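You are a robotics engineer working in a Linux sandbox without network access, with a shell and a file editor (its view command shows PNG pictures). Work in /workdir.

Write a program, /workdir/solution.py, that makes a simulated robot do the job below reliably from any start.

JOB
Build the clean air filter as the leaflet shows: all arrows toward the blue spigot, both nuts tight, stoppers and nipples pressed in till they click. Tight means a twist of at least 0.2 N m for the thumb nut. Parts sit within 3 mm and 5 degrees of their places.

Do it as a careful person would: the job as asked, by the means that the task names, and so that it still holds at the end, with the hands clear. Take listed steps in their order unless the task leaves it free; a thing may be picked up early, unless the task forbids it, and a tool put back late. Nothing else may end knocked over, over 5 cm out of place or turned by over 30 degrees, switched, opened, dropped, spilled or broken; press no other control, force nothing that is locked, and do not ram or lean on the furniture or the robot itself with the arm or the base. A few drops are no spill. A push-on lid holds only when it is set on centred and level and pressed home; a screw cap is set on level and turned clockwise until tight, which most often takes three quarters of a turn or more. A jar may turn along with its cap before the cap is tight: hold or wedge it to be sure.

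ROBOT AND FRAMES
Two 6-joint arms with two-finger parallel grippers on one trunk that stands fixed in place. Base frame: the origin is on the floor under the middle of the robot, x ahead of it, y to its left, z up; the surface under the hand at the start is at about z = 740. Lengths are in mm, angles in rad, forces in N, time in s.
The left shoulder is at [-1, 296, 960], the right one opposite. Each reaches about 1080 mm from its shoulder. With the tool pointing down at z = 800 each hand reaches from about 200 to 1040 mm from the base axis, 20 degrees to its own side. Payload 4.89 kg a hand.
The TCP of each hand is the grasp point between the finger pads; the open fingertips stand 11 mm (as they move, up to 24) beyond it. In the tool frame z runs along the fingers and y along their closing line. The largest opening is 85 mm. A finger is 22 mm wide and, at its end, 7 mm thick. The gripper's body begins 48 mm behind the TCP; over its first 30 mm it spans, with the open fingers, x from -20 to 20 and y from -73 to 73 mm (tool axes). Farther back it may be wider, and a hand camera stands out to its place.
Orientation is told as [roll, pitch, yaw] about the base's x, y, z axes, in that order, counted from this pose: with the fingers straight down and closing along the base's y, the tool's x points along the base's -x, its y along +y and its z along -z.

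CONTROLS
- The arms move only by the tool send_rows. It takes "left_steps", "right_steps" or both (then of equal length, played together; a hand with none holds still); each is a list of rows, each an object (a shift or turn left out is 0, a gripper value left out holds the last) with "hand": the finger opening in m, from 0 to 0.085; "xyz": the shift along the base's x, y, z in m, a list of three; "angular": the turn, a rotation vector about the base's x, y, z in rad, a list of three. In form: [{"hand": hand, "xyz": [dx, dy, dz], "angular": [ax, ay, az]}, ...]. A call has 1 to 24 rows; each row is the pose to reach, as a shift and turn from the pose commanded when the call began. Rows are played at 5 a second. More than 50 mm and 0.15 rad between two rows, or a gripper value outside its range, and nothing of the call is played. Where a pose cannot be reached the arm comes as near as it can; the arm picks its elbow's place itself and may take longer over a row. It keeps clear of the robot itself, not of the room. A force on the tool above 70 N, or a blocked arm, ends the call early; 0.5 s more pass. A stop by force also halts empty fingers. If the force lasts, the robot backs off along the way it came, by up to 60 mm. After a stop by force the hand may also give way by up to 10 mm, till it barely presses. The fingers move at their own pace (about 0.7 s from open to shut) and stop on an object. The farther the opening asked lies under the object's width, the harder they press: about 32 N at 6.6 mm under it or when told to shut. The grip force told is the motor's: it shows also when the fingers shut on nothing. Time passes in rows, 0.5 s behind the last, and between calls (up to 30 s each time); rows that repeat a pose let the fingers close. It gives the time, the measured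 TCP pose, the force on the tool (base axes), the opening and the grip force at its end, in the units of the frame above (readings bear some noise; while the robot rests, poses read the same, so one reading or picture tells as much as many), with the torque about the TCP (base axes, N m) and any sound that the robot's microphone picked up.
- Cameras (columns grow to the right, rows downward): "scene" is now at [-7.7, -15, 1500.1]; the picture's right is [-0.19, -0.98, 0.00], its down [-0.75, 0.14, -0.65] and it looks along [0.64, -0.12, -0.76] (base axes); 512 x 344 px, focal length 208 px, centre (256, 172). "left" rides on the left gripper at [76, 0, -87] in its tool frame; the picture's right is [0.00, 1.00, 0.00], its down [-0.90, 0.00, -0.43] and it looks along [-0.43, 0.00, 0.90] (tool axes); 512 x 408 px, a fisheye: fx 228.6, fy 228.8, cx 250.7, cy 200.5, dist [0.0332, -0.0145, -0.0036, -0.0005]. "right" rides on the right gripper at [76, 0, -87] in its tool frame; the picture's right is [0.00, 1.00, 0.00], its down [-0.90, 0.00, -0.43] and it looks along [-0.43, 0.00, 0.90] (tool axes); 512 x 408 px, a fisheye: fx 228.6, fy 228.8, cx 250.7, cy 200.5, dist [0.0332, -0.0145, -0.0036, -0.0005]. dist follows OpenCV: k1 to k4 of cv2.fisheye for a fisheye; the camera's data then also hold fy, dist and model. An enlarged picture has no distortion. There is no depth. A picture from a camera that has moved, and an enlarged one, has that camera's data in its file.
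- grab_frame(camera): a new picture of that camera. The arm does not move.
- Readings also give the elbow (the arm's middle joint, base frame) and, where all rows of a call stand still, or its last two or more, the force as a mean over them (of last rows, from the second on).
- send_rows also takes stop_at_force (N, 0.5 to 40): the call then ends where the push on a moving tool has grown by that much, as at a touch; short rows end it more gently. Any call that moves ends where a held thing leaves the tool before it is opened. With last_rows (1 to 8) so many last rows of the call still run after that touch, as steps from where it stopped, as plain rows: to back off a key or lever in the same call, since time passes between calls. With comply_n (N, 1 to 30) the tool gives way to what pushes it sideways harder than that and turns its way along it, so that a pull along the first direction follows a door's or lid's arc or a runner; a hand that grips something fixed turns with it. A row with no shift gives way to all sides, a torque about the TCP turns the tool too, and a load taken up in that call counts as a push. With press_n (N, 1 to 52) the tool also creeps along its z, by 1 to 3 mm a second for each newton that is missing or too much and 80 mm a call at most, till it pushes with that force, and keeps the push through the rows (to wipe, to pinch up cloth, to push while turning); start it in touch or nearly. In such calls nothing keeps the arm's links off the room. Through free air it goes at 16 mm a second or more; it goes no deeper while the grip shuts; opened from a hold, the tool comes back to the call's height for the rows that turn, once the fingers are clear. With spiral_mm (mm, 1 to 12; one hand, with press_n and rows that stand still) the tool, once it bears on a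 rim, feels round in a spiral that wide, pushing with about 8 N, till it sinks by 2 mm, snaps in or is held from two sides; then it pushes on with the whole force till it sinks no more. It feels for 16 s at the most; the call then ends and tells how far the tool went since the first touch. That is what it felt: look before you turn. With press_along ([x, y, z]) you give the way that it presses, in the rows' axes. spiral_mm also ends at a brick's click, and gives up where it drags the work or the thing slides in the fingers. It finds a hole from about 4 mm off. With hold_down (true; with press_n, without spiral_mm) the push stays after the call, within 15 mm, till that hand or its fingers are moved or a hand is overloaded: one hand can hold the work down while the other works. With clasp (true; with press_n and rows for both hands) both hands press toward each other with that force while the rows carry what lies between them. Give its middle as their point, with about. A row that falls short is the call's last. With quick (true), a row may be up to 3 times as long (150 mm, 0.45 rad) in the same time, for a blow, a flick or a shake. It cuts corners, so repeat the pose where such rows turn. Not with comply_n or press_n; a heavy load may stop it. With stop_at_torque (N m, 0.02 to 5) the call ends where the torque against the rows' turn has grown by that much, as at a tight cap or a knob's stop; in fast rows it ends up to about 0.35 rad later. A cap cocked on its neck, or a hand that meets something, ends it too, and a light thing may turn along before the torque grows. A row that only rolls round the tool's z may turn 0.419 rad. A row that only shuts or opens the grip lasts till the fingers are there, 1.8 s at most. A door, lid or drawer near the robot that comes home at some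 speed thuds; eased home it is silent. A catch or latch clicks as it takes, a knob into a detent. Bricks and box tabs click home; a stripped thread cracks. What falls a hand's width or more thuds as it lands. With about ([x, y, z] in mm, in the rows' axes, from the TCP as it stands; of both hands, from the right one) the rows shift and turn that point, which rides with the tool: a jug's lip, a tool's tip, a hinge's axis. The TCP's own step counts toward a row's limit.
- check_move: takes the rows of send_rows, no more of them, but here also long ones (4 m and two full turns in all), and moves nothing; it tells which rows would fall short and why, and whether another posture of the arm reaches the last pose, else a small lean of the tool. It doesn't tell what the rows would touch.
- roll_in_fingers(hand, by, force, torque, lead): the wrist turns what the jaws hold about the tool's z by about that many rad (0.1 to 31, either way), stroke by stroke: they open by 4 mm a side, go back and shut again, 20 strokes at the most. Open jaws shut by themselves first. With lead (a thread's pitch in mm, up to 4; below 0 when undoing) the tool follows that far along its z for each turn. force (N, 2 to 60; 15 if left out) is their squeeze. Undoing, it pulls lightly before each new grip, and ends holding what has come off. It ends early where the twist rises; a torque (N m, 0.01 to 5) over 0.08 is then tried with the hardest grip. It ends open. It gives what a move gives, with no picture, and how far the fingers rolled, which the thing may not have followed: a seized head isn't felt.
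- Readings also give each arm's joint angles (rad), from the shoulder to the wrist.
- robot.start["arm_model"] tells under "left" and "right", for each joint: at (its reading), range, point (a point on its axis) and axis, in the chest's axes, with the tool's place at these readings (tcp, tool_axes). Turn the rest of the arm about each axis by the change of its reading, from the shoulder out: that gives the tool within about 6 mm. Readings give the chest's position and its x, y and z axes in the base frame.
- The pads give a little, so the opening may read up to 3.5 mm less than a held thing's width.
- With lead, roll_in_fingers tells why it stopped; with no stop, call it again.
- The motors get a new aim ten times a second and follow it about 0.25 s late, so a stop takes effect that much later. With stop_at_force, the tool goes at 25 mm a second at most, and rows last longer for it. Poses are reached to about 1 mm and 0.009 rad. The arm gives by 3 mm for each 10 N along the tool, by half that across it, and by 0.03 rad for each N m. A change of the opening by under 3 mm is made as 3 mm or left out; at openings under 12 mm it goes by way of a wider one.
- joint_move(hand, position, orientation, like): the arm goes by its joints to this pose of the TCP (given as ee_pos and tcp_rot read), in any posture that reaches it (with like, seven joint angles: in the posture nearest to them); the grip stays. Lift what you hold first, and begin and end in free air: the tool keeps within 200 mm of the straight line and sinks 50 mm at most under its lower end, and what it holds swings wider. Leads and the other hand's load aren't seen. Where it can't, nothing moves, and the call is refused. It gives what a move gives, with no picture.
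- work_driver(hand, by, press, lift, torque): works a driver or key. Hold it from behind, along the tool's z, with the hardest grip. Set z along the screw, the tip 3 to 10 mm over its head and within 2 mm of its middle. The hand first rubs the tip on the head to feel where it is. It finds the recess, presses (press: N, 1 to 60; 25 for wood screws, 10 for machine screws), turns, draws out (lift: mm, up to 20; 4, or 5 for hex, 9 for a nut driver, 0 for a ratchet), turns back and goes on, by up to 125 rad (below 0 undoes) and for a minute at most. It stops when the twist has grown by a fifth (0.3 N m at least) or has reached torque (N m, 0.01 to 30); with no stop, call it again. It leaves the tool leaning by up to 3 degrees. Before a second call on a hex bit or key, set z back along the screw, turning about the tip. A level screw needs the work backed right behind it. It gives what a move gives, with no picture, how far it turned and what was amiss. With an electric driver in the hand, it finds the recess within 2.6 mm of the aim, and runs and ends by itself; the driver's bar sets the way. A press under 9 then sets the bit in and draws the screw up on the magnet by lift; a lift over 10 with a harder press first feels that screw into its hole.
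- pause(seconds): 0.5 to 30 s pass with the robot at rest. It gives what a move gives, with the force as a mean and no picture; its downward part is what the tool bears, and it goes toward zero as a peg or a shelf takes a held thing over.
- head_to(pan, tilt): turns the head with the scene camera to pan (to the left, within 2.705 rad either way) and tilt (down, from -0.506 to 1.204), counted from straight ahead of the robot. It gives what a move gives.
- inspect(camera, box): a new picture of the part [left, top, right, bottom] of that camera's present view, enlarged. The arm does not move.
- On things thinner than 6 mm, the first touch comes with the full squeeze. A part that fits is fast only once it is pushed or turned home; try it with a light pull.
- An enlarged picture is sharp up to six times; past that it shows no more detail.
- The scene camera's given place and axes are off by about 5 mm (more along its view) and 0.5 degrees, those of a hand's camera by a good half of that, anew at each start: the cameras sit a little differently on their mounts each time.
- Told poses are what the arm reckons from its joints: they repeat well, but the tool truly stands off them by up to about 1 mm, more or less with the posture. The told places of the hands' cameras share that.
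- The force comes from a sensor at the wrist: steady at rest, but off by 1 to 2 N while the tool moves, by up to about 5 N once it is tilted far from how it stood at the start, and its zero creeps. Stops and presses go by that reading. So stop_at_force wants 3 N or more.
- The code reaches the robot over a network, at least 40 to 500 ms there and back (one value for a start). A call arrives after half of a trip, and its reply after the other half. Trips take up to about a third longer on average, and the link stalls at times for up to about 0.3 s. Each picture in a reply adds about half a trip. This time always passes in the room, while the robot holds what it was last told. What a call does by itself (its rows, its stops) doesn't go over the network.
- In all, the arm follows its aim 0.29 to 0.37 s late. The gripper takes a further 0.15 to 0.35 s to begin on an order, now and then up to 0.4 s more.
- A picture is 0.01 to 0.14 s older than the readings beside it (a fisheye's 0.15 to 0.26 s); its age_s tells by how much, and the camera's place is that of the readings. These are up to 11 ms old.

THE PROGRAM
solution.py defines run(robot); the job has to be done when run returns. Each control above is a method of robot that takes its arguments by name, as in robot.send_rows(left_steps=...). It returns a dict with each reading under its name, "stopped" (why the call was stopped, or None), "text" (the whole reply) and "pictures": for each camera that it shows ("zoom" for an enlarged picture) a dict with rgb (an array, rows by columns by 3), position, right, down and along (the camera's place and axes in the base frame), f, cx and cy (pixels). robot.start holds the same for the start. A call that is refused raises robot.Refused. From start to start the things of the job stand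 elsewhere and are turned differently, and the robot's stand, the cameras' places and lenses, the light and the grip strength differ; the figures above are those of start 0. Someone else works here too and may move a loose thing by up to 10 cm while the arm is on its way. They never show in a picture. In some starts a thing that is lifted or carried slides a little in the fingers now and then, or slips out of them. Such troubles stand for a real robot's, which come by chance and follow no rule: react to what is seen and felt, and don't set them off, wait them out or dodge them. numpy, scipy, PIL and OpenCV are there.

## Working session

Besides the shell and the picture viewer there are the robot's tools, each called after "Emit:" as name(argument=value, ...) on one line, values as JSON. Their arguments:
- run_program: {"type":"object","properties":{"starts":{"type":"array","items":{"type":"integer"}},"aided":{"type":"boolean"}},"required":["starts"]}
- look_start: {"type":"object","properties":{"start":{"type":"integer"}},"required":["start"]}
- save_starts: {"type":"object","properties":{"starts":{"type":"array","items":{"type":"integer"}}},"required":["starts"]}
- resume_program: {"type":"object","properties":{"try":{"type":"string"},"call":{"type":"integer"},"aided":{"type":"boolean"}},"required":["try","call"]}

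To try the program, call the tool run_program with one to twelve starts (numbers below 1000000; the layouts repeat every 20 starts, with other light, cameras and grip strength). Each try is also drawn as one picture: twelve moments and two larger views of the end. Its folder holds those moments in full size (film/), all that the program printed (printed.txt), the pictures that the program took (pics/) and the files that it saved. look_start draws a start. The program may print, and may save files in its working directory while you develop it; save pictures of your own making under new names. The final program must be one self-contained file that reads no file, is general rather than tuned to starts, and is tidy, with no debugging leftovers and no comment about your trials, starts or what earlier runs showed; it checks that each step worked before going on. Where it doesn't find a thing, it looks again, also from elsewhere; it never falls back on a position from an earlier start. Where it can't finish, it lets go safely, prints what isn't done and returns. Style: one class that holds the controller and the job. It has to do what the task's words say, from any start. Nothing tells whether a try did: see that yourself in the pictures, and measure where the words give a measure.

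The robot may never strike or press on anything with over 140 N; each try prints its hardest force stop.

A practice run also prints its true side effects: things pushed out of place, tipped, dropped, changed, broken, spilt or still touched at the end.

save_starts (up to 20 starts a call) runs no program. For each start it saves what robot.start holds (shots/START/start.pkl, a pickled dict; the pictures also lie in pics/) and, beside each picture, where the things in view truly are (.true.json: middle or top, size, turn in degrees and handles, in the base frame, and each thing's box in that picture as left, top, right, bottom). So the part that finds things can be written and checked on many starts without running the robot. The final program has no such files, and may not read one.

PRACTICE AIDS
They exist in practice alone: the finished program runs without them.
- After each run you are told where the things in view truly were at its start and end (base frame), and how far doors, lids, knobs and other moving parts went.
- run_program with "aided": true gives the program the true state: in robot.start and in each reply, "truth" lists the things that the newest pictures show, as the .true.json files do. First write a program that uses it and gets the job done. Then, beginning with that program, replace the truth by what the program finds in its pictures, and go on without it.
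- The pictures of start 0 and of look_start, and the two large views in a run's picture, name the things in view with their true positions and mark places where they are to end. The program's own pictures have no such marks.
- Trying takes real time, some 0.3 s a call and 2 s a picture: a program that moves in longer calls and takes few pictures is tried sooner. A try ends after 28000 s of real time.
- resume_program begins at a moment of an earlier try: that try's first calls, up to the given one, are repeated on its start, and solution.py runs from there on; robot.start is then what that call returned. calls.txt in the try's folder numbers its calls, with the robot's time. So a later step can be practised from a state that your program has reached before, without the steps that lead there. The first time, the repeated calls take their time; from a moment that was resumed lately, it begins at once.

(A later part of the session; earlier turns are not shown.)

```bash
cd /workdir && cat src/60_job.py
```

```text
    def relocate(self, kind, point, heights):
        """Looks around a point for the housing or the cover, lying level. Returns its pose, or None."""
        hand = self.go_view(np.array([*point[:2], TABLE_Z]), 330)
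        if hand is None:
            return None
        pics = [self.snap(hand)]
        pose, score = max((locate(pics, EDGES[kind], point, 330, z, 1.5, np.arange(0, 360, 1.5)) for z in heights),
                          key=lambda f: f[1])
        self.note("relocate", kind, score, pose, pose)
        return red_to_blue(pics, kind, pose) if score > 0.45 else None

    def search_points(self, near):
        """Places on the table to look at, the nearest first, and then again from between them."""
        table = self.fixtures["table"].pose
        for xs, ys in (((-230, 0), (-360, -120, 120, 360)), ((200,), (-360, 360)), ((-280, -115, 90), range(-420, 421, 210))):
            points = list(apply(table, [(x, y, 0) for x, y in product(xs, ys)]))
            while points:
                near = points.pop(np.argmin([np.linalg.norm(point - near) for point in points]))
                yield near

    def on_table(self, point):
        return (np.abs(apply(inv(self.fixtures["table"].pose), point)[:2]) < (352, 502)).all()

    def observe(self, point):
        """Looks down on a part of the table: notes the small parts that rest there as usual, and those that have gone."""
        if hand := self.go_view(point, 380):
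            pic = self.snap(hand, point, 180)
            for part in self.loose:
                if part.kind != "cover" and has_gone(pic, part, self.obstacles(part)):
                    self.forget(part)
            large = [thing for thing in self.things() if thing.kind in LARGE]
            seen = [part for part in find_parts(pic, point, 220, boxes_of(large)) if self.on_table(middle_of(part))]
            self.loose = distinct(self.loose + seen)

    def examine(self, part):
        """The part as close views from all sides show it, or None if they do not bear it out."""
        pics = self.views_around(middle_of(part), 190, 35 if part.kind in PROFILES else 60)
        found = identify(pics, part, self.things(part)) if pics else None
        self.note("examine", part.kind, found.score if found else 0, found.pose if found else part.pose, part.pose)
        return found if found and found.score > 0.62 else None

    def look_for_fallen(self, point):
        """Looks around a point from several sides for the missing parts, in any attitude."""
        pics = self.views_around(point + 30 * Z, 300, 130)
        for step in self.missing() if len(pics) > 1 else ():
            for guess in find_fallen(pics, step, point, self.things()) if step.kind != "cover" else ():
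                self.note("fallen", guess.kind, guess.score, guess.pose, np.eye(4))
                if self.missing() and self.on_table(middle_of(guess)) and not overlaps(guess, self.loose + self.fitted):
                    self.loose += filter(None, [self.examine(guess)])

    def look_for_cover(self, near):
        front = apply(self.fixtures["table"].pose, [(-240, y, 0) for y in (0, -200, 200)])
        for point in (near, *front, *self.search_points(near)):
            pose = self.relocate("cover", point, [TABLE_Z + 8])
            if pose is not None:
                self.loose.append(Thing(kind="cover", pose=pose, look=np.zeros(4), score=1.0))
                return

    def survey(self, step):
        """Looks for the parts that are not accounted for: first where one was lost, and then all over the table."""
        lost_at, self.lost_at = self.lost_at, None
        near = np.array([*(apply(self.fixtures["table"].pose, (-240, 0, 0)) if lost_at is None else lost_at)[:2], TABLE_Z])
        if any(missed.kind == "cover" for missed in self.missing()):
            self.look_for_cover(near)
        searches = [] if lost_at is None else [(self.observe, near), (self.look_for_fallen, near)]
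        for search, point in searches + [(self.observe, point) for point in self.search_points(near)]:
            if self.missing():
                search(point)
        for point in sorted(self.search_points(near), key=lambda point: np.linalg.norm(point - near)):
            if not self.parts_for(step):
                self.look_for_fallen(point)

    def confirm(self, hand, part):
        """Takes a close look at a loose part, and corrects its pose and its look."""
        kind, boxes = part.kind, self.obstacles(part)
        pic = self.snap_part(hand, kind, part.pose)
        guesses = [part.pose, part.pose @ OVERTURNED[kind]] if kind in PROFILES else [part.pose]
        pose, score = max((track([pic], EDGES[kind], guess, (9, 9, 0, 0, 0, 12), boxes=boxes) for guess in guesses),
                          key=lambda f: f[1])
        pose = right_way_round([pic], pose, boxes) if kind == "cartridge" else pose
        look, fill = (part.look, 1.0) if kind == "cover" else look_of(pic, kind, pose)
        self.note("confirm", f"{kind} fill {fill:.2f} {look}", score, pose, part.pose)
        if score < 0.45 or fill < 0.35:
            self.lose(part, "it is no longer where it was")
        part.pose, part.look, part.score = pose, look, max(part.score, score)

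    def measure_seat(self, hand, step):
        """Corrects the filter's pose from a picture of the housing, or of the cover on it. Tells whether it is there."""
        mark = self.filter_top()
        pic = self.snap(hand, self.seat_of(step)[:3, 3], 90) if mark.kind == "cover" else self.snap(hand)
        opaque = [part for part in self.fitted if part.kind in PROFILES]
        if self.held and step.kind != "cover":
            opaque.append(Thing(kind=step.kind, pose=self.tool(hand) @ self.held.grip))
        pose, score = track([pic], EDGES[mark.kind], mark.pose, (6, 6, 0, 0, 0, 1), boxes=boxes_of(opaque))
        self.note("seat", mark.kind, score, pose, mark.pose)
        if score > 0.45:
            self.move_filter(pose)
        return score > 0.45

    def measure_grip(self):
        """Corrects the pose of the held part in the hand. Tells whether it is seen there."""
        hand, kind = self.held.hand, self.held.part.kind
        tool = self.tool(hand)
        pose, sight = tool @ self.held.grip, (tool @ turn(Y, -35))[:3, :3]
        pic = self.snap_part(hand, kind, pose, 45 if kind == "cartridge" else 28)
        limits = (6, 1.5, 1.5, 1, 12, 1) if kind in PLUGS else (10, 1.5, 12, 2, 16, 2)
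        found, score = track([pic], EDGES[kind], pose, limits, sight)
        self.note("grip", kind, score, inv(tool) @ found, self.held.grip)
        if score > 0.5:
            self.held.grip = inv(tool) @ found
        return score > 0.5

    def sees_seated(self, hand, step):
        """Whether the hand's camera shows the step's part on its seat."""
        seat = self.seat_of(step) @ shift(z=0.7 * (step.kind in PLUGS))
        pic = self.snap_part(hand, step.kind, seat)
        boxes = boxes_of([self.fixtures["housing"]]) if step.kind == "cartridge" else ()
        pose, score = fit([pic], EDGES[step.kind], seat, (1.5, 1.5, 0.3, 0, 0, 0.5), boxes=boxes)
        look, fill = (step.look, 1.0) if step.kind == "cover" else look_of(pic, step.kind, pose)
        self.note("seated", f"{step.kind} fill {fill:.2f} unl {unlikeness(look, step):.2f}", score, pose, seat)
        return score > 0.56 and distance(pose, seat) < 3.5 and fill > 0.2 and unlikeness(look, step) < 0.5

    # ------------------------------------------------------------ handling

    def plan(self, part, step):
        plan = plan_for(part.kind, part.pose, self.seat_of(step), self.scene_for(part))
        if plan is None:
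            self.lose(part, "no way to take it was found")
        return plan

    def approach(self, part, step):
        """Brings a hand over a loose part, as it really lies. Returns the plan for taking it."""
        for _ in range(4):
            plan, planned = self.plan(part, step), part.pose
            self.travel(plan.hand, hover_over(part.pose @ plan.grasp.pose, plan.grasp.opening), max(plan.grasp.opening, 50))
            self.confirm(plan.hand, part)
            if all(part is not other for other in self.parts_for(step)):
                raise RuntimeError("another part was taken for it")
            if distance(planned, part.pose) < 4 and degrees_between(planned, part.pose) < 12:
                return plan
        return self.lose(part, "it does not lie still")

    def pick_up(self, part, hand, grasp):
        goal = part.pose @ grasp.pose
        self.align_over(hand, goal, grasp.opening)
        if self.lower(hand, goal, 6, beyond=0) > 2.5:
            self.lose(part, "the fingers met something on their way down")
        width = self.grip(hand, 0)
        self.note("grasp", part.kind, width, self.tool(hand), goal)
        if abs(width - grasp.width) > 5:
            self.grip(hand, grasp.opening)
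            self.lose(part, "the fingers did not close on it")
        self.forget(part)
        self.held = Thing(hand=hand, part=part, grip=inv(self.tool(hand)) @ part.pose, width=width)
        self.rise(hand, 30)
        self.check_hold()

    def still_holds(self):
        """Whether the fingers still have their part; if not, notes where it was lost."""
        if self.held and self.opening(self.held.hand) < self.held.width - 6:
            self.held, self.lost_at = None, self.tool(self.held.hand)[:3, 3]
        return self.held is not None

    def check_hold(self):
        if not self.still_holds():
            raise RuntimeError("it slipped out of the fingers")

    def let_go(self, gap):
        hand, self.held = self.held.hand, None
        self.grip(hand, self.opening(hand) + gap)

    def set_down(self, target):
        """Puts the held part on the table."""
        held, hand = self.held, self.held.hand
        self.travel(hand, shift(z=35) @ target @ inv(held.grip))
        self.check_hold()
        self.measure_grip()
        goal = target @ inv(held.grip)
        self.align_over(hand, goal)
        self.lower(hand, goal, 4, beyond=4)
        self.let_go(14)
        self.rise(hand, 60)
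        held.part.pose = target
        self.loose.append(held.part)

    def put_aside(self):
        """Puts the held part on a free place, so that it can be taken anew."""
        held, kind, tool = self.held, self.held.part.kind, self.tool(self.held.hand)
        pick = Thing(hand=held.hand, grasp=Thing(pose=inv(held.grip), width=held.width), tool=tool, cost=0, tightness=0)
        rests = [RESTS[kind], *HALFWAY_RESTS[kind]] if kind in RESTS else []
        plan = best_relay(kind, [pick], rests, self.scene_for(held.part), lambda laid: True)
        self.set_down(plan.target if plan else held.part.pose)

    def insert(self, step, target):
        """Brings the held part down onto its seat; where it does not go in, it is measured anew and tried a little aside."""
        held, hand, housing = self.held, self.held.hand, self.fixtures["housing"]
        seat = inv(housing.pose) @ target
        for x, y in ((0, 0), (0, 0), (1, 0), (-1, 0), (0, 1), (0, -1)):
            self.travel(hand, lookout(step.kind, housing.pose @ seat, held.grip, held.width))
            self.check_hold()
            if not self.measure_seat(hand, step):
                raise RuntimeError("the housing is not where it was")
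            if not self.measure_grip():
                raise RuntimeError("it is not seen between the fingers")
            goal = housing.pose @ shift(x, y, STANDOFF[step.kind]) @ seat @ inv(held.grip)
            if step.kind == "nut" and degrees_between(goal, upright(goal)) < 4:
                goal = upright(goal)
            if release_cost(hand, step.kind, shift(z=3.5) @ goal, held.width - 2, self.obstacles(), True) == np.inf:
                raise RuntimeError("it has slid too far in the fingers")
            self.glide(hand, shift(z=self.tool(hand)[2, 3] - goal[2, 3]) @ goal)
            self.settle(hand, shift(z=ENTRY[step.kind] + 7) @ goal)
            left = self.lower(hand, goal, 7, beyond=4)
            self.note("insert", step.kind, left, self.tool(hand), goal)
            if step.kind in PLUGS and left > 2:
                self.play(hand, [self.tool(hand)] * 3, press_n=9, spiral_mm=4, press_along=[0, 0, -1])
                left = self.tool(hand)[2, 3] - goal[2, 3]
                self.note("insert", "spiral", left, self.tool(hand), goal)
            self.check_hold()
            if left < (2 if step.kind in PLUGS else 2.5):
                return
        raise RuntimeError("it would not go in")

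    def tighten(self, step):
        """Screws down the nut that the hand holds on its stud; one that binds too early is taken off again."""
        held, hand = self.held, self.held.hand
        home = (self.seat_of(step) @ inv(held.grip))[2, 3]
        self.play(hand, [self.tool(hand)] * 3, press_n=8)
        self.held = None
        for _ in range(6):
            self.call("roll_in_fingers", hand=hand, by=31, lead=1.25, torque=0.33)
            height, tight = self.tool(hand)[2, 3] - home, "rose to the torque" in self.state["text"]
            self.note("roll", "nut", height, self.tool(hand), self.tool(hand))
            if tight and abs(height) < 2.5:
                return
            if tight and height > 0:
                self.call("roll_in_fingers", hand=hand, by=-31, lead=-1.25)
                self.held = held if abs(self.opening(hand) - held.width) < 3 else None
                break
            if height < -1:
                self.rise(hand, -height)
        self.lost_at = self.seat_of(step)[:3, 3]
        raise RuntimeError("it did not get tight")

    def press_home(self, step):
        """Presses a plug that stands in its hole with the closed fingertips, till it clicks."""
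        top, boxes = self.seat_of(step) @ shift(z=PROFILES[step.kind][-1][0] + fingertip(0)), self.obstacles()
        options = [(visit_cost(hand, pose, 0, boxes) + 3 * (hand != self.active), hand, pose)
                   for hand in SIDE for pose in (top @ turn(Z, a) @ TOOL_DOWN for a in range(0, 360, 30))]
        _, hand, goal = min(options, key=lambda option: option[0])
        self.travel(hand, shift(z=40) @ goal, 0)
        if not self.sees_seated(hand, step):
            self.lost_at = top[:3, 3]
            raise RuntimeError("it does not stand in its hole")
        for force in (28, 38):
            self.settle(hand, shift(z=8) @ goal)
            stopped = self.play(hand, [shift(z=z) @ goal for z in np.arange(6, -16, -1.5)], stop_at_force=force)
            clicked, height = "snap" in self.state["text"], self.tool(hand)[2, 3] - goal[2, 3]
            self.note("press", step.kind, clicked, self.tool(hand), goal)
            self.rise(hand, 20)
            if clicked:
                return
        if not stopped or abs(height) > 1:
            raise RuntimeError("it did not click")

    def place(self, step, failures):
        """Fetches the step's part. Tells whether it is on its seat now, or has only been moved to a better place."""
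        if self.lost_at is not None or not self.parts_for(step):
            self.survey(step)
        parts = sorted(self.parts_for(step), key=lambda part: distance(part.pose, self.seat_of(step)))
        if not parts:
            raise LookupError(f"the {step.name} was not found")
        part = parts[failures // 2 % len(parts)]
        if part.score < 0.6 and (found := self.examine(part)):
            vars(part).update(vars(found))
        plan = self.approach(part, step)
        self.pick_up(part, plan.hand, plan.grasp)
        if plan.seated:
            self.insert(step, plan.target)
        else:
            self.set_down(plan.target)
        return plan.seated

    def fasten(self, step):
        """Tightens, presses or just lets go of the part on its seat, and checks the result."""
        hand = self.active
        if self.held:
            self.tighten(step) if step.kind == "nut" else self.let_go(7)
            self.rise(hand, 45)
        if step.kind in PLUGS:
            self.press_home(step)
        elif not self.sees_seated(hand, step):
            self.lost_at = self.seat_of(step)[:3, 3]
            raise RuntimeError("it is not seen in its place")

    def recover(self, step):
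        """After a failed attempt, frees the hand and looks at the filter. Tells whether the step's part is in it."""
        self.rise(self.active, 30)
        if self.still_holds():
            self.put_aside()
        top, point = self.filter_top(), self.seat_of(step)[:3, 3]
        hand = self.go_view(point, 200)
        if hand and self.measure_seat(hand, step):
            unseen = any(missed.name == step.name for missed in self.missing())
            return unseen and step.kind != "nut" and self.sees_seated(hand, step)
        pose = self.relocate(top.kind, top.pose[:3, 3], [top.pose[2, 3]])
        if pose is not None:
            self.move_filter(pose)
        return False

    def do_step(self, step):
        """Works on a step till it is done, looking anew after each attempt that went wrong."""
        failures, troubled = 0, False
        for _ in range(14):
            try:
                if (troubled and self.recover(step)) or self.place(step, failures):
                    self.fasten(step)
                    self.fitted.append(Thing(kind=step.kind, pose=self.seat_of(step)))
                    return
                troubled = False
            except (RuntimeError, self.robot.Refused) as trouble:
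                print(f"{step.name}: {trouble}")
                self.note_trouble(step, trouble)
                failures, troubled = failures + 1, True
        raise RuntimeError(f"gave up on the {step.name}")

    def withdraw(self):
        """Puts down what is still held and takes both hands away."""
        for hand in (self.active, OTHER[self.active]):
            try:
                if self.still_holds():
                    self.put_aside()
                self.move(hand, PARK[hand], 85)
            except (RuntimeError, self.robot.Refused) as trouble:
                print(trouble)
                self.rise(hand, 60)

    def build(self):
        try:
            self.get_bearings()
            for step in STEPS:
                self.do_step(step)
        except (RuntimeError, LookupError, self.robot.Refused) as trouble:
            print(trouble)
        if self.fixtures:
            self.withdraw()
        print("Not done: " + ", ".join(step.name for step in self.wanted()) if self.wanted() else "The filter is built.")
```

```bash
cd /workdir && cat src/25_arm.py src/30_vision.py
```

```text
# ---------------------------------------------------------------- the arms and the hands

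SIDE = {"left": 1, "right": -1}
OTHER = {"left": "right", "right": "left"}
SHOULDER = np.array([60.0, 420.0, 960.0])
UPPER_ARM, FOREARM, WRIST_LINK, WRIST_TO_TCP = 425.0, 392.0, 100.0, 242.1
CAMERA = shift(76, 0, -87) @ turn(Y, -25.5) @ turn(Z, 90)
CAMERA_BOX = (60, 97, -14, 14, -114, -82)
PARK = {"left": shift(330, 400, 1250) @ TOOL_DOWN, "right": shift(300, -285, 1300) @ TOOL_DOWN}


def posture(hand, poses):
    """For a stack of tool poses: which are in reach, the roll of the wrist, and balls that enclose the arm."""
    mirror = np.array([1, SIDE[hand], 1])
    x, z = poses[:, :3, 0] * mirror, poses[:, :3, 2] * mirror
    wrist = poses[:, :3, 3] * mirror - SHOULDER - WRIST_TO_TCP * z
    radius = np.maximum(np.hypot(wrist[:, 0], wrist[:, 1]), 135)
    pan = np.arctan2(wrist[:, 1], wrist[:, 0]) + np.arcsin(134 / radius)
    ahead = np.stack([np.cos(pan), np.sin(pan), 0 * pan], 1)
    outward = np.cross(Z, ahead)
    link = unit(np.cross(z, outward))
    fore_end = wrist - WRIST_LINK * link + 127 * outward
    far, high = (fore_end * ahead).sum(1), fore_end[:, 2]
    bend = np.arccos(np.clip((far ** 2 + high ** 2 - UPPER_ARM ** 2 - FOREARM ** 2) / (2 * UPPER_ARM * FOREARM), -1, 1))
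    lift = np.arctan2(far, high) - np.arctan2(FOREARM * np.sin(bend), UPPER_ARM + FOREARM * np.cos(bend))
    pitch = lift + bend - np.arctan2(-link[:, 2], (link * ahead).sum(1))
    roll = np.arctan2(-(x * np.cross(link, z)).sum(1), -(x * link).sum(1)) * SIDE[hand]
    reachable = (bend > 0.22) & (bend < 2.75) & (pitch > -1.0) & (np.abs(roll) < 2.97) & (radius > 220)
    reachable &= np.abs((z * outward).sum(1)) < 0.9
    elbow = UPPER_ARM * (np.sin(lift)[:, None] * ahead + np.cos(lift)[:, None] * Z) - 7 * outward
    balls = [elbow + (fore_end - elbow) * f for f in (0.3, 0.6, 0.8)] + [fore_end + 20 * outward]
    balls += [elbow + 20 * outward, wrist - WRIST_LINK * link - 15 * link, wrist - 15 * z, wrist + 55 * z]
    balls = (np.stack(balls, 1) + SHOULDER) * mirror
    parked = apply(PARK[OTHER[hand]], [(0, 0, -40), (0, 0, -200)])
    reachable &= np.linalg.norm(balls[:, :, None] - parked, axis=-1).min((1, 2)) > 185
    return reachable, roll, balls


def fingertip(opening):
    """How far the fingertips stand beyond the TCP."""
    return np.interp(opening, [27, 55, 85], [24, 20, 11])


def finger_boxes(opening):
    h, tip = opening / 2, fingertip(opening)
    one = [(-11, 11, h, h + 7, tip - 38, tip), (-7.5, 7.5, h + 5, h + 13, tip - 46, tip - 7),
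           (-13.5, 13.5, h + 5, h + 30, tip - 58, tip - 42), (-19.5, 19.5, 8, 48 + h / 2, -58, tip - 60),
           (-19.5, 19.5, 8, 68, -90, -58)]
    return one + [(x0, x1, -y1, -y0, z0, z1) for x0, x1, y0, y1, z0, z1 in one]


PALM_BOXES = [(-30, 30, -42, 42, -105, -50), (-38, 38, -38, 38, -160, -90), (-53, -30, -20, 20, -120, -83)]


@lru_cache(None)
def hand_points(opening):
    """Points on the hand, and the room that each of them needs."""
    boxes = finger_boxes(opening)
    fine = np.vstack([box_points(box, 6.5) for box in boxes[:2] + boxes[5:7]])
    coarse = np.vstack([box_points(box, 22) for box in [*boxes[2:5], *boxes[7:], *PALM_BOXES, CAMERA_BOX]])
    return np.vstack([fine, coarse]), np.repeat([0.0, 3.0], [len(fine), len(coarse)])


def clearances(hand, poses, opening, boxes, load=None):
    """For a stack of tool poses, the gap from the arm, the hand and its load to the boxes; -99 if out of reach."""
    reachable, _, balls = posture(hand, poses)
    points, room = hand_points(round(opening))
    if load is not None:
        points, room = np.vstack([points, load]), np.append(room, np.zeros(len(load)))
    gaps = np.full(len(poses), -99.0)
    for i in np.flatnonzero(reachable):
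        camera = apply(poses[i], [(90, 0, -100)])
        if np.linalg.norm(balls[i, :4] - camera, axis=1).min() > 85:
            near = [box for box, gap in zip(boxes, box_distances(poses[i, None, :3, 3], boxes)[:, 0]) if gap < 230]
            gaps[i] = (box_distances(balls[i], boxes) - 50).min()
            if near:
                gaps[i] = min(gaps[i], (box_distances(apply(poses[i], points), near) - room).min())
    return gaps


def sweep(hand, start, goal, step=45.0):
    """Poses on a straight line, close enough to be rows; the wrist rolls evenly, within its range."""
    roll = posture(hand, np.array([start, goal]))[1]
    lean = swing(start[:3, 2], goal[:3, 2])
    count = int(distance(start, goal) / step) + 1
    while True:
        shares = np.arange(1, count + 1) / count
        poses = np.array([twist(f * lean) @ start for f in shares])
        poses[:, :3, 3] = start[:3, 3] + shares[:, None] * (goal[:3, 3] - start[:3, 3])
        lag = posture(hand, poses)[1] - roll[0] - shares * (roll[1] - roll[0])
        poses = poses @ np.array([twist(Z * a) for a in lag])
        widest = max(degrees_between(a, b) for a, b in zip([start, *poses], poses))
        if widest < 8 or count > 90:
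            return poses
        count = max(count + 1, min(int(count * widest / 7.8), 91))


@lru_cache(None)
def part_points(kind):
    return np.vstack([box_points(box, 30 if kind == "cover" else 14) for box in BOXES[kind]])


def raised(pose, level, opening, load=None):
    """The tool pose, lifted if need be so that no point of the hand or its load is below the level."""
    points = hand_points(round(opening))[0]
    lowest = apply(pose, points if load is None else np.vstack([points, load]))[:, 2].min()
    return shift(z=max(0.0, level - lowest)) @ pose


def upright(pose):
    """The tool pose, swung about the TCP so that the fingers point straight down."""
    return swung(pose, pose[:3, 2], -Z)


def moved_to(pose, point):
    return shift(*(point - pose[:3, 3])) @ pose


def crossing(hand, start, goal, opening, room, load=None):
    """Poses that lead above everything on the table, from over the start to over the goal; None if there are none."""
    hub = np.array([500, -50 + 190 * SIDE[hand], 1050])
    for level in (CRUISE_Z, CRUISE_Z + 70, CRUISE_Z + 160):
        first, last = (raised(pose, level, opening, load) for pose in (start, goal))
        needed = min(8.0, clearances(hand, np.array([first, last]), opening, room, load).min() - 2)
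        straight = [raised(upright(pose), level, opening, load) for pose in (first, last)]
        drawn_in = [moved_to(pose, hub) for pose in (first, *straight, last)]
        for detour in ([], straight, drawn_in[3:], drawn_in[:1], drawn_in) if needed > -6 else ():
            stops = [first, *detour, last]
            legs = [sweep(hand, a, b, 45 if load is None else 30) for a, b in zip(stops, stops[1:])]
            if all(clearances(hand, leg, opening, room, load).min() > needed for leg in legs):
                return np.vstack([first[None], *legs])
    return None


def lowered(hand, poses, opening, boxes, load, ends):
    """A crossing that carries its load no higher than it must: some 35 mm above the boxes."""
    boxes, sink, free = swollen(boxes, 12), np.zeros(len(poses)), np.arange(len(poses))
    for depth in range(0, 130, 10):
        free = free[clearances(hand, shift(z=-depth - 15) @ poses[free], opening, boxes, load) > 5]
        sink[free] = depth
    sink[[0, -1]] = np.minimum(sink[[0, -1]], poses[[0, -1], 2, 3] - [end[2, 3] for end in ends])
    rows_apart = np.abs(np.subtract.outer(*[np.arange(len(poses))] * 2))
    sink = (sink + 25 * np.maximum(rows_apart - 1, 0)).min(1)
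    return np.array([shift(z=-depth) @ pose for depth, pose in zip(sink, poses)])
# ---------------------------------------------------------------- pictures

def project(pic, points):
    """The pixels at which points of the base frame show in a picture."""
    c = (points - pic.pose[:3, 3]) @ pic.pose[:3, :3]
    if pic.dist is None:
        scale = 1 / np.maximum(c[..., 2], 1.0)
    else:
        r = np.maximum(np.hypot(c[..., 0], c[..., 1]), 1e-9)
        theta = np.minimum(np.arctan2(r, c[..., 2]), 1.4)
        scale = theta * np.polyval([*pic.dist[::-1], 1], theta ** 2) / r
    return c[..., :2] * scale[..., None] * pic.focal + pic.centre


def in_view(pic, points, boxes=()):
    """Which points fall inside the picture and are hidden neither by the hand nor by the boxes."""
    uv, eye = project(pic, points), pic.pose[:3, 3]
    inside = ((uv > 3) & (uv < np.array(pic.rgb.shape[1::-1]) - 4)).all(-1)
    inside &= unit(points - eye) @ pic.pose[:3, 2] > 0.48
    return inside & ~hidden(points, eye, [*pic.hand_boxes, *boxes])


def sample(image, uv):
    flat = uv.reshape(-1, 2).astype(np.float32)
    rows = np.resize(flat, (len(flat) // 1024 + 1, 1024, 2))
    values = cv2.remap(image, rows, None, cv2.INTER_LINEAR)
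    return values.reshape(-1, *image.shape[2:])[:len(flat)].reshape(*uv.shape[:-1], *image.shape[2:])


def colours_at(pic, points):
    return sample(pic.rgb, project(pic, points))


def edge_field(rgb, blur):
    """For each pixel the strength (0 to 1) of a sharp edge, as a vector at twice the angle of its normal."""
    smooth = cv2.GaussianBlur(rgb, (0, 0), blur)
    gx, gy = cv2.Scharr(smooth, -1, 1, 0, scale=1 / 32), cv2.Scharr(smooth, -1, 0, 1, scale=1 / 32)
    doubled = np.stack([(gx * gx - gy * gy).sum(-1), 2 * (gx * gy).sum(-1)], -1)
    power = np.linalg.norm(doubled, axis=-1) + 1e-6
    strength = np.sqrt(power)
    noise = 2.5 * np.median(strength[smooth.sum(-1) > 20]) + 0.2
    window = np.ones((2 * round(1.5 * blur) + 1,) * 2, np.uint8)
    wide = np.ones((2 * round(4 * blur) + 1,) * 2, np.uint8)
    ridge = strength - cv2.morphologyEx(strength, cv2.MORPH_OPEN, wide)
    peak = cv2.GaussianBlur(cv2.dilate(ridge, window), (0, 0), blur)
    return doubled * (ridge / (peak + noise) / power)[..., None]


def edge_response(pic, uv, normals, blur=1.0):
    if blur not in pic.fields:
        pic.fields[blur] = edge_field(pic.rgb, blur)
    field = sample(pic.fields[blur], uv)
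    nx, ny = normals[..., 0], normals[..., 1]
    return field[..., 0] * (nx * nx - ny * ny) + field[..., 1] * 2 * nx * ny


def visible_edges(pic, edges, pose, boxes=()):
    rows = edges(apply(inv(pose), pic.pose[:3, 3]))
    return rows[in_view(pic, apply(pose, rows[:, :3]), boxes)]


def draw_edges(pic, rows, poses):
    """Pixels and normals of model edges, for one pose or a stack of poses."""
    turned = np.swapaxes(poses[..., :3, :3], -1, -2)
    points = rows[:, :3] @ turned + poses[..., None, :3, 3]
    uv = project(pic, points)
    along = unit(project(pic, points + 0.2 * rows[:, 3:] @ turned) - uv)
    return uv, along[..., ::-1] * [1, -1]


def nearest_edges(pic, uv, normals, reach):
    """For each point, the offset along its normal to the most likely edge, and that edge's strength."""
    offsets = np.arange(-np.ceil(2 * reach) - 1, np.ceil(2 * reach) + 1.5)
    response = edge_response(pic, uv[:, None] + offsets[:, None] * normals[:, None], normals[:, None])
    left, mid, right = response[:, :-2], response[:, 1:-1], response[:, 2:]
    peaks = np.where((mid >= left) & (mid > right), np.maximum(mid, 0), 0)
    i, k = np.arange(len(uv)), (peaks * np.exp(-0.5 * (offsets[1:-1] / reach) ** 2)).argmax(1)
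    bend = np.minimum(left[i, k] - 2 * mid[i, k] + right[i, k], -1e-6)
    return offsets[1:-1][k] + np.clip(0.5 * (left[i, k] - right[i, k]) / bend, -1, 1), peaks[i, k]


def adjust(pics, draw, spread, reach):
    """Finds the parameters that lay draw(parameters) on the pictures' edges; spread is their prior deviation.

    Returns them and the share of the drawn edges that the pictures confirm.
    """
    spread = np.asarray(spread, float)
    free, x = np.flatnonzero(spread), np.zeros(len(spread))
    for reach in np.geomspace(max(reach, 1.5), 1.5, 7):
        drawn = draw(x)
        uv, normals = (np.vstack(column) for column in zip(*drawn))
        found = [nearest_edges(pic, *d, reach) for pic, d in zip(pics, drawn)]
        offset, strength = (np.concatenate(column) for column in zip(*found))
        moved = [np.vstack([d[0] for d in draw(x + 0.01 * np.eye(len(x))[i])]) for i in free]
        slope = np.stack([((m - uv) * normals).sum(1) / 0.01 for m in moved], 1)
        step, prior = np.zeros(len(free)), spread[free] ** -2.0
        for _ in range(6):
            weight = 0.3 * strength ** 2 / (1 + ((offset - slope @ step) / reach) ** 2) ** 2
            step = np.linalg.solve(slope.T * weight @ slope + np.diag(prior), slope.T @ (weight * offset) - prior * x[free])
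        x[free] += step
    return x, float(np.mean(np.minimum(strength / 0.4, 1) * np.exp(-0.5 * ((offset - slope @ step) / 1.3) ** 2)))


FLAT = (10, 10, 0, 0, 0, 10)


def fit(pics, edges, pose, spread=FLAT, reach=2.0, axes=np.eye(3), boxes=()):
    """Refines a pose that is right to about reach mm. Returns it and its score from 0 to 1."""
    seen = [(pic, visible_edges(pic, edges, pose, boxes)) for pic in pics]
    seen = [(pic, rows) for pic, rows in seen if len(rows) > 15]
    if not seen:
        return pose, 0.0
    pixels = max(reach * pic.focal[0] / distance(pic.pose, pose) for pic, _ in seen)
    step, score = adjust([pic for pic, _ in seen],
                         lambda x: [draw_edges(pic, rows, nudged(pose, x, axes)) for pic, rows in seen], spread, pixels)
    return nudged(pose, step, axes), score


def best_of(pics, edges, pose, steps, blur, axes=np.eye(3), boxes=()):
    """Of the poses that the steps lead to, the one whose edges the pictures show best, and how well."""
    poses = np.array([nudged(pose, np.array(step, float), axes) for step in steps])
    total, count = np.zeros(len(poses)), 50 * len(pics)
    for pic in pics:
        rows = visible_edges(pic, edges, pose, boxes)
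        if len(rows):
            rows = rows[::len(rows) // 150 + 1]
            total, count = total + edge_response(pic, *draw_edges(pic, rows, poses), blur).sum(1), count + len(rows)
    return poses[total.argmax()], total.max() / count


def track(pics, edges, pose, limits, axes=np.eye(3), boxes=()):
    """Like fit, for a pose that may be off by up to the limits. Where these are wide, a grid is searched first."""
    lines = [np.linspace(-limit, limit, 2 * round(limit / step) + 1) if limit > 4 else [0]
             for limit, step in zip(limits, (1.5, 1.5, 1.5, 4, 4, 4))]
    guess, _ = best_of(pics, edges, pose, list(product(*lines)), 2.0, axes, boxes)
    near, far = (fit(pics, edges, start, np.divide(limits, 3), 1.5, axes, boxes) for start in (pose, guess))
    return far if far[1] > near[1] + 0.05 else near


def plane_grid(middle, radius, z, res):
    steps = np.arange(-radius, radius, res)
    ys, xs = np.meshgrid(steps, steps, indexing="ij")
    return np.stack([middle[0] + xs, middle[1] + ys, 0 * xs + z], -1)


def plane_edges(pics, middle, radius, z, res, boxes=()):
    """The edges that the pictures show on the level plane at z, as complex numbers on a grid."""
    grid = plane_grid(middle, radius, z, res)
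    field, views = np.zeros(grid.shape[:2], np.complex64), np.zeros(grid.shape[:2], np.float32)
    for pic in pics:
        coarse = in_view(pic, grid[2::4, 2::4], boxes).astype(np.uint8)
        seen = cv2.erode(cv2.resize(coarse, grid.shape[:2], interpolation=cv2.INTER_NEAREST), np.ones((3, 3)))
        if seen.sum() > 100:
            pixel = abs(pic.pose[2, 3] - z) / pic.focal[0]
            image = sample(cv2.GaussianBlur(pic.rgb, (0, 0), max(0.4 * res / pixel, 0.3)), project(pic, grid))
            field += edge_field(image, 1.0) @ [1, 1j] * seen
            views += seen
    return Thing(grid=grid, res=res, field=field / np.maximum(views, 1))


def match(plane, rows, yaws, count):
    """Searches a plane for a flat edge pattern. Returns up to count poses with their scores, the best first."""
    side, res = len(plane.grid), plane.res
    size = fft.next_fast_len(side + int(np.abs(rows[:, :2]).max() * 1.2 / res))
    spectrum = fft.fft2(plane.field, (size, size))
    best, best_yaw = np.zeros((side, side), np.float32), np.zeros((side, side))
    for yaw in yaws:
        spin = np.exp(1j * np.radians(yaw))
        where, along = (rows[:, 0] + 1j * rows[:, 1]) * spin / res, (rows[:, 3] + 1j * rows[:, 4]) * spin
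        pattern = np.zeros((size, size), np.complex64)
        np.add.at(pattern, (np.rint(where.imag).astype(int), np.rint(where.real).astype(int)), -along ** 2 / len(rows))
        score = fft.ifft2(spectrum * fft.fft2(pattern).conj()).real[:side, :side]
        best_yaw[score > best] = yaw
        best = np.maximum(best, score)
    peaks = np.argwhere((best == cv2.dilate(best, np.ones((2 * round(5 / res) + 1,) * 2))) & (best > 0.1))
    peaks = sorted(map(tuple, peaks), key=lambda peak: -best[peak])[:count]
    return [(shift(*plane.grid[peak]) @ turn(Z, best_yaw[peak]), best[peak]) for peak in peaks]


def picture_of(shot, mount=np.eye(4), tool=None, opening=85):
    """A camera's picture, with the camera's pose corrected by the error of its mount."""
    pose = shift(*shot["position"])
    pose[:3, :3] = Rotation.from_matrix(np.stack([shot["right"], shot["down"], shot["along"]], 1)).as_matrix()
    hand = [] if tool is None else placed_boxes(tool, finger_boxes(opening) + PALM_BOXES)
    dist = shot.get("dist")
    return Thing(rgb=shot["rgb"].astype(np.float32), pose=pose @ mount, dist=dist, fields={},
                 focal=np.array([shot["f"], shot.get("fy", shot["f"])]),
                 centre=np.array([shot["cx"], shot["cy"]]) - (0.5 if dist is None else 0.7),
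                 hand_boxes=swollen(hand, 0.8))


def locate(pics, edges, middle, radius, z, res, yaws):
    """The pose and the score of the best fit of a level, flat edge model anywhere around the middle."""
    rows = edges(500 * Z)
    guesses = match(plane_edges(pics, middle, radius, z, res), rows[rows[:, 2] == 0], yaws, 4)
    return max((fit(pics, edges, guess, reach=2.5 * res) for guess, _ in guesses), key=lambda f: f[1], default=(None, 0.0))
```

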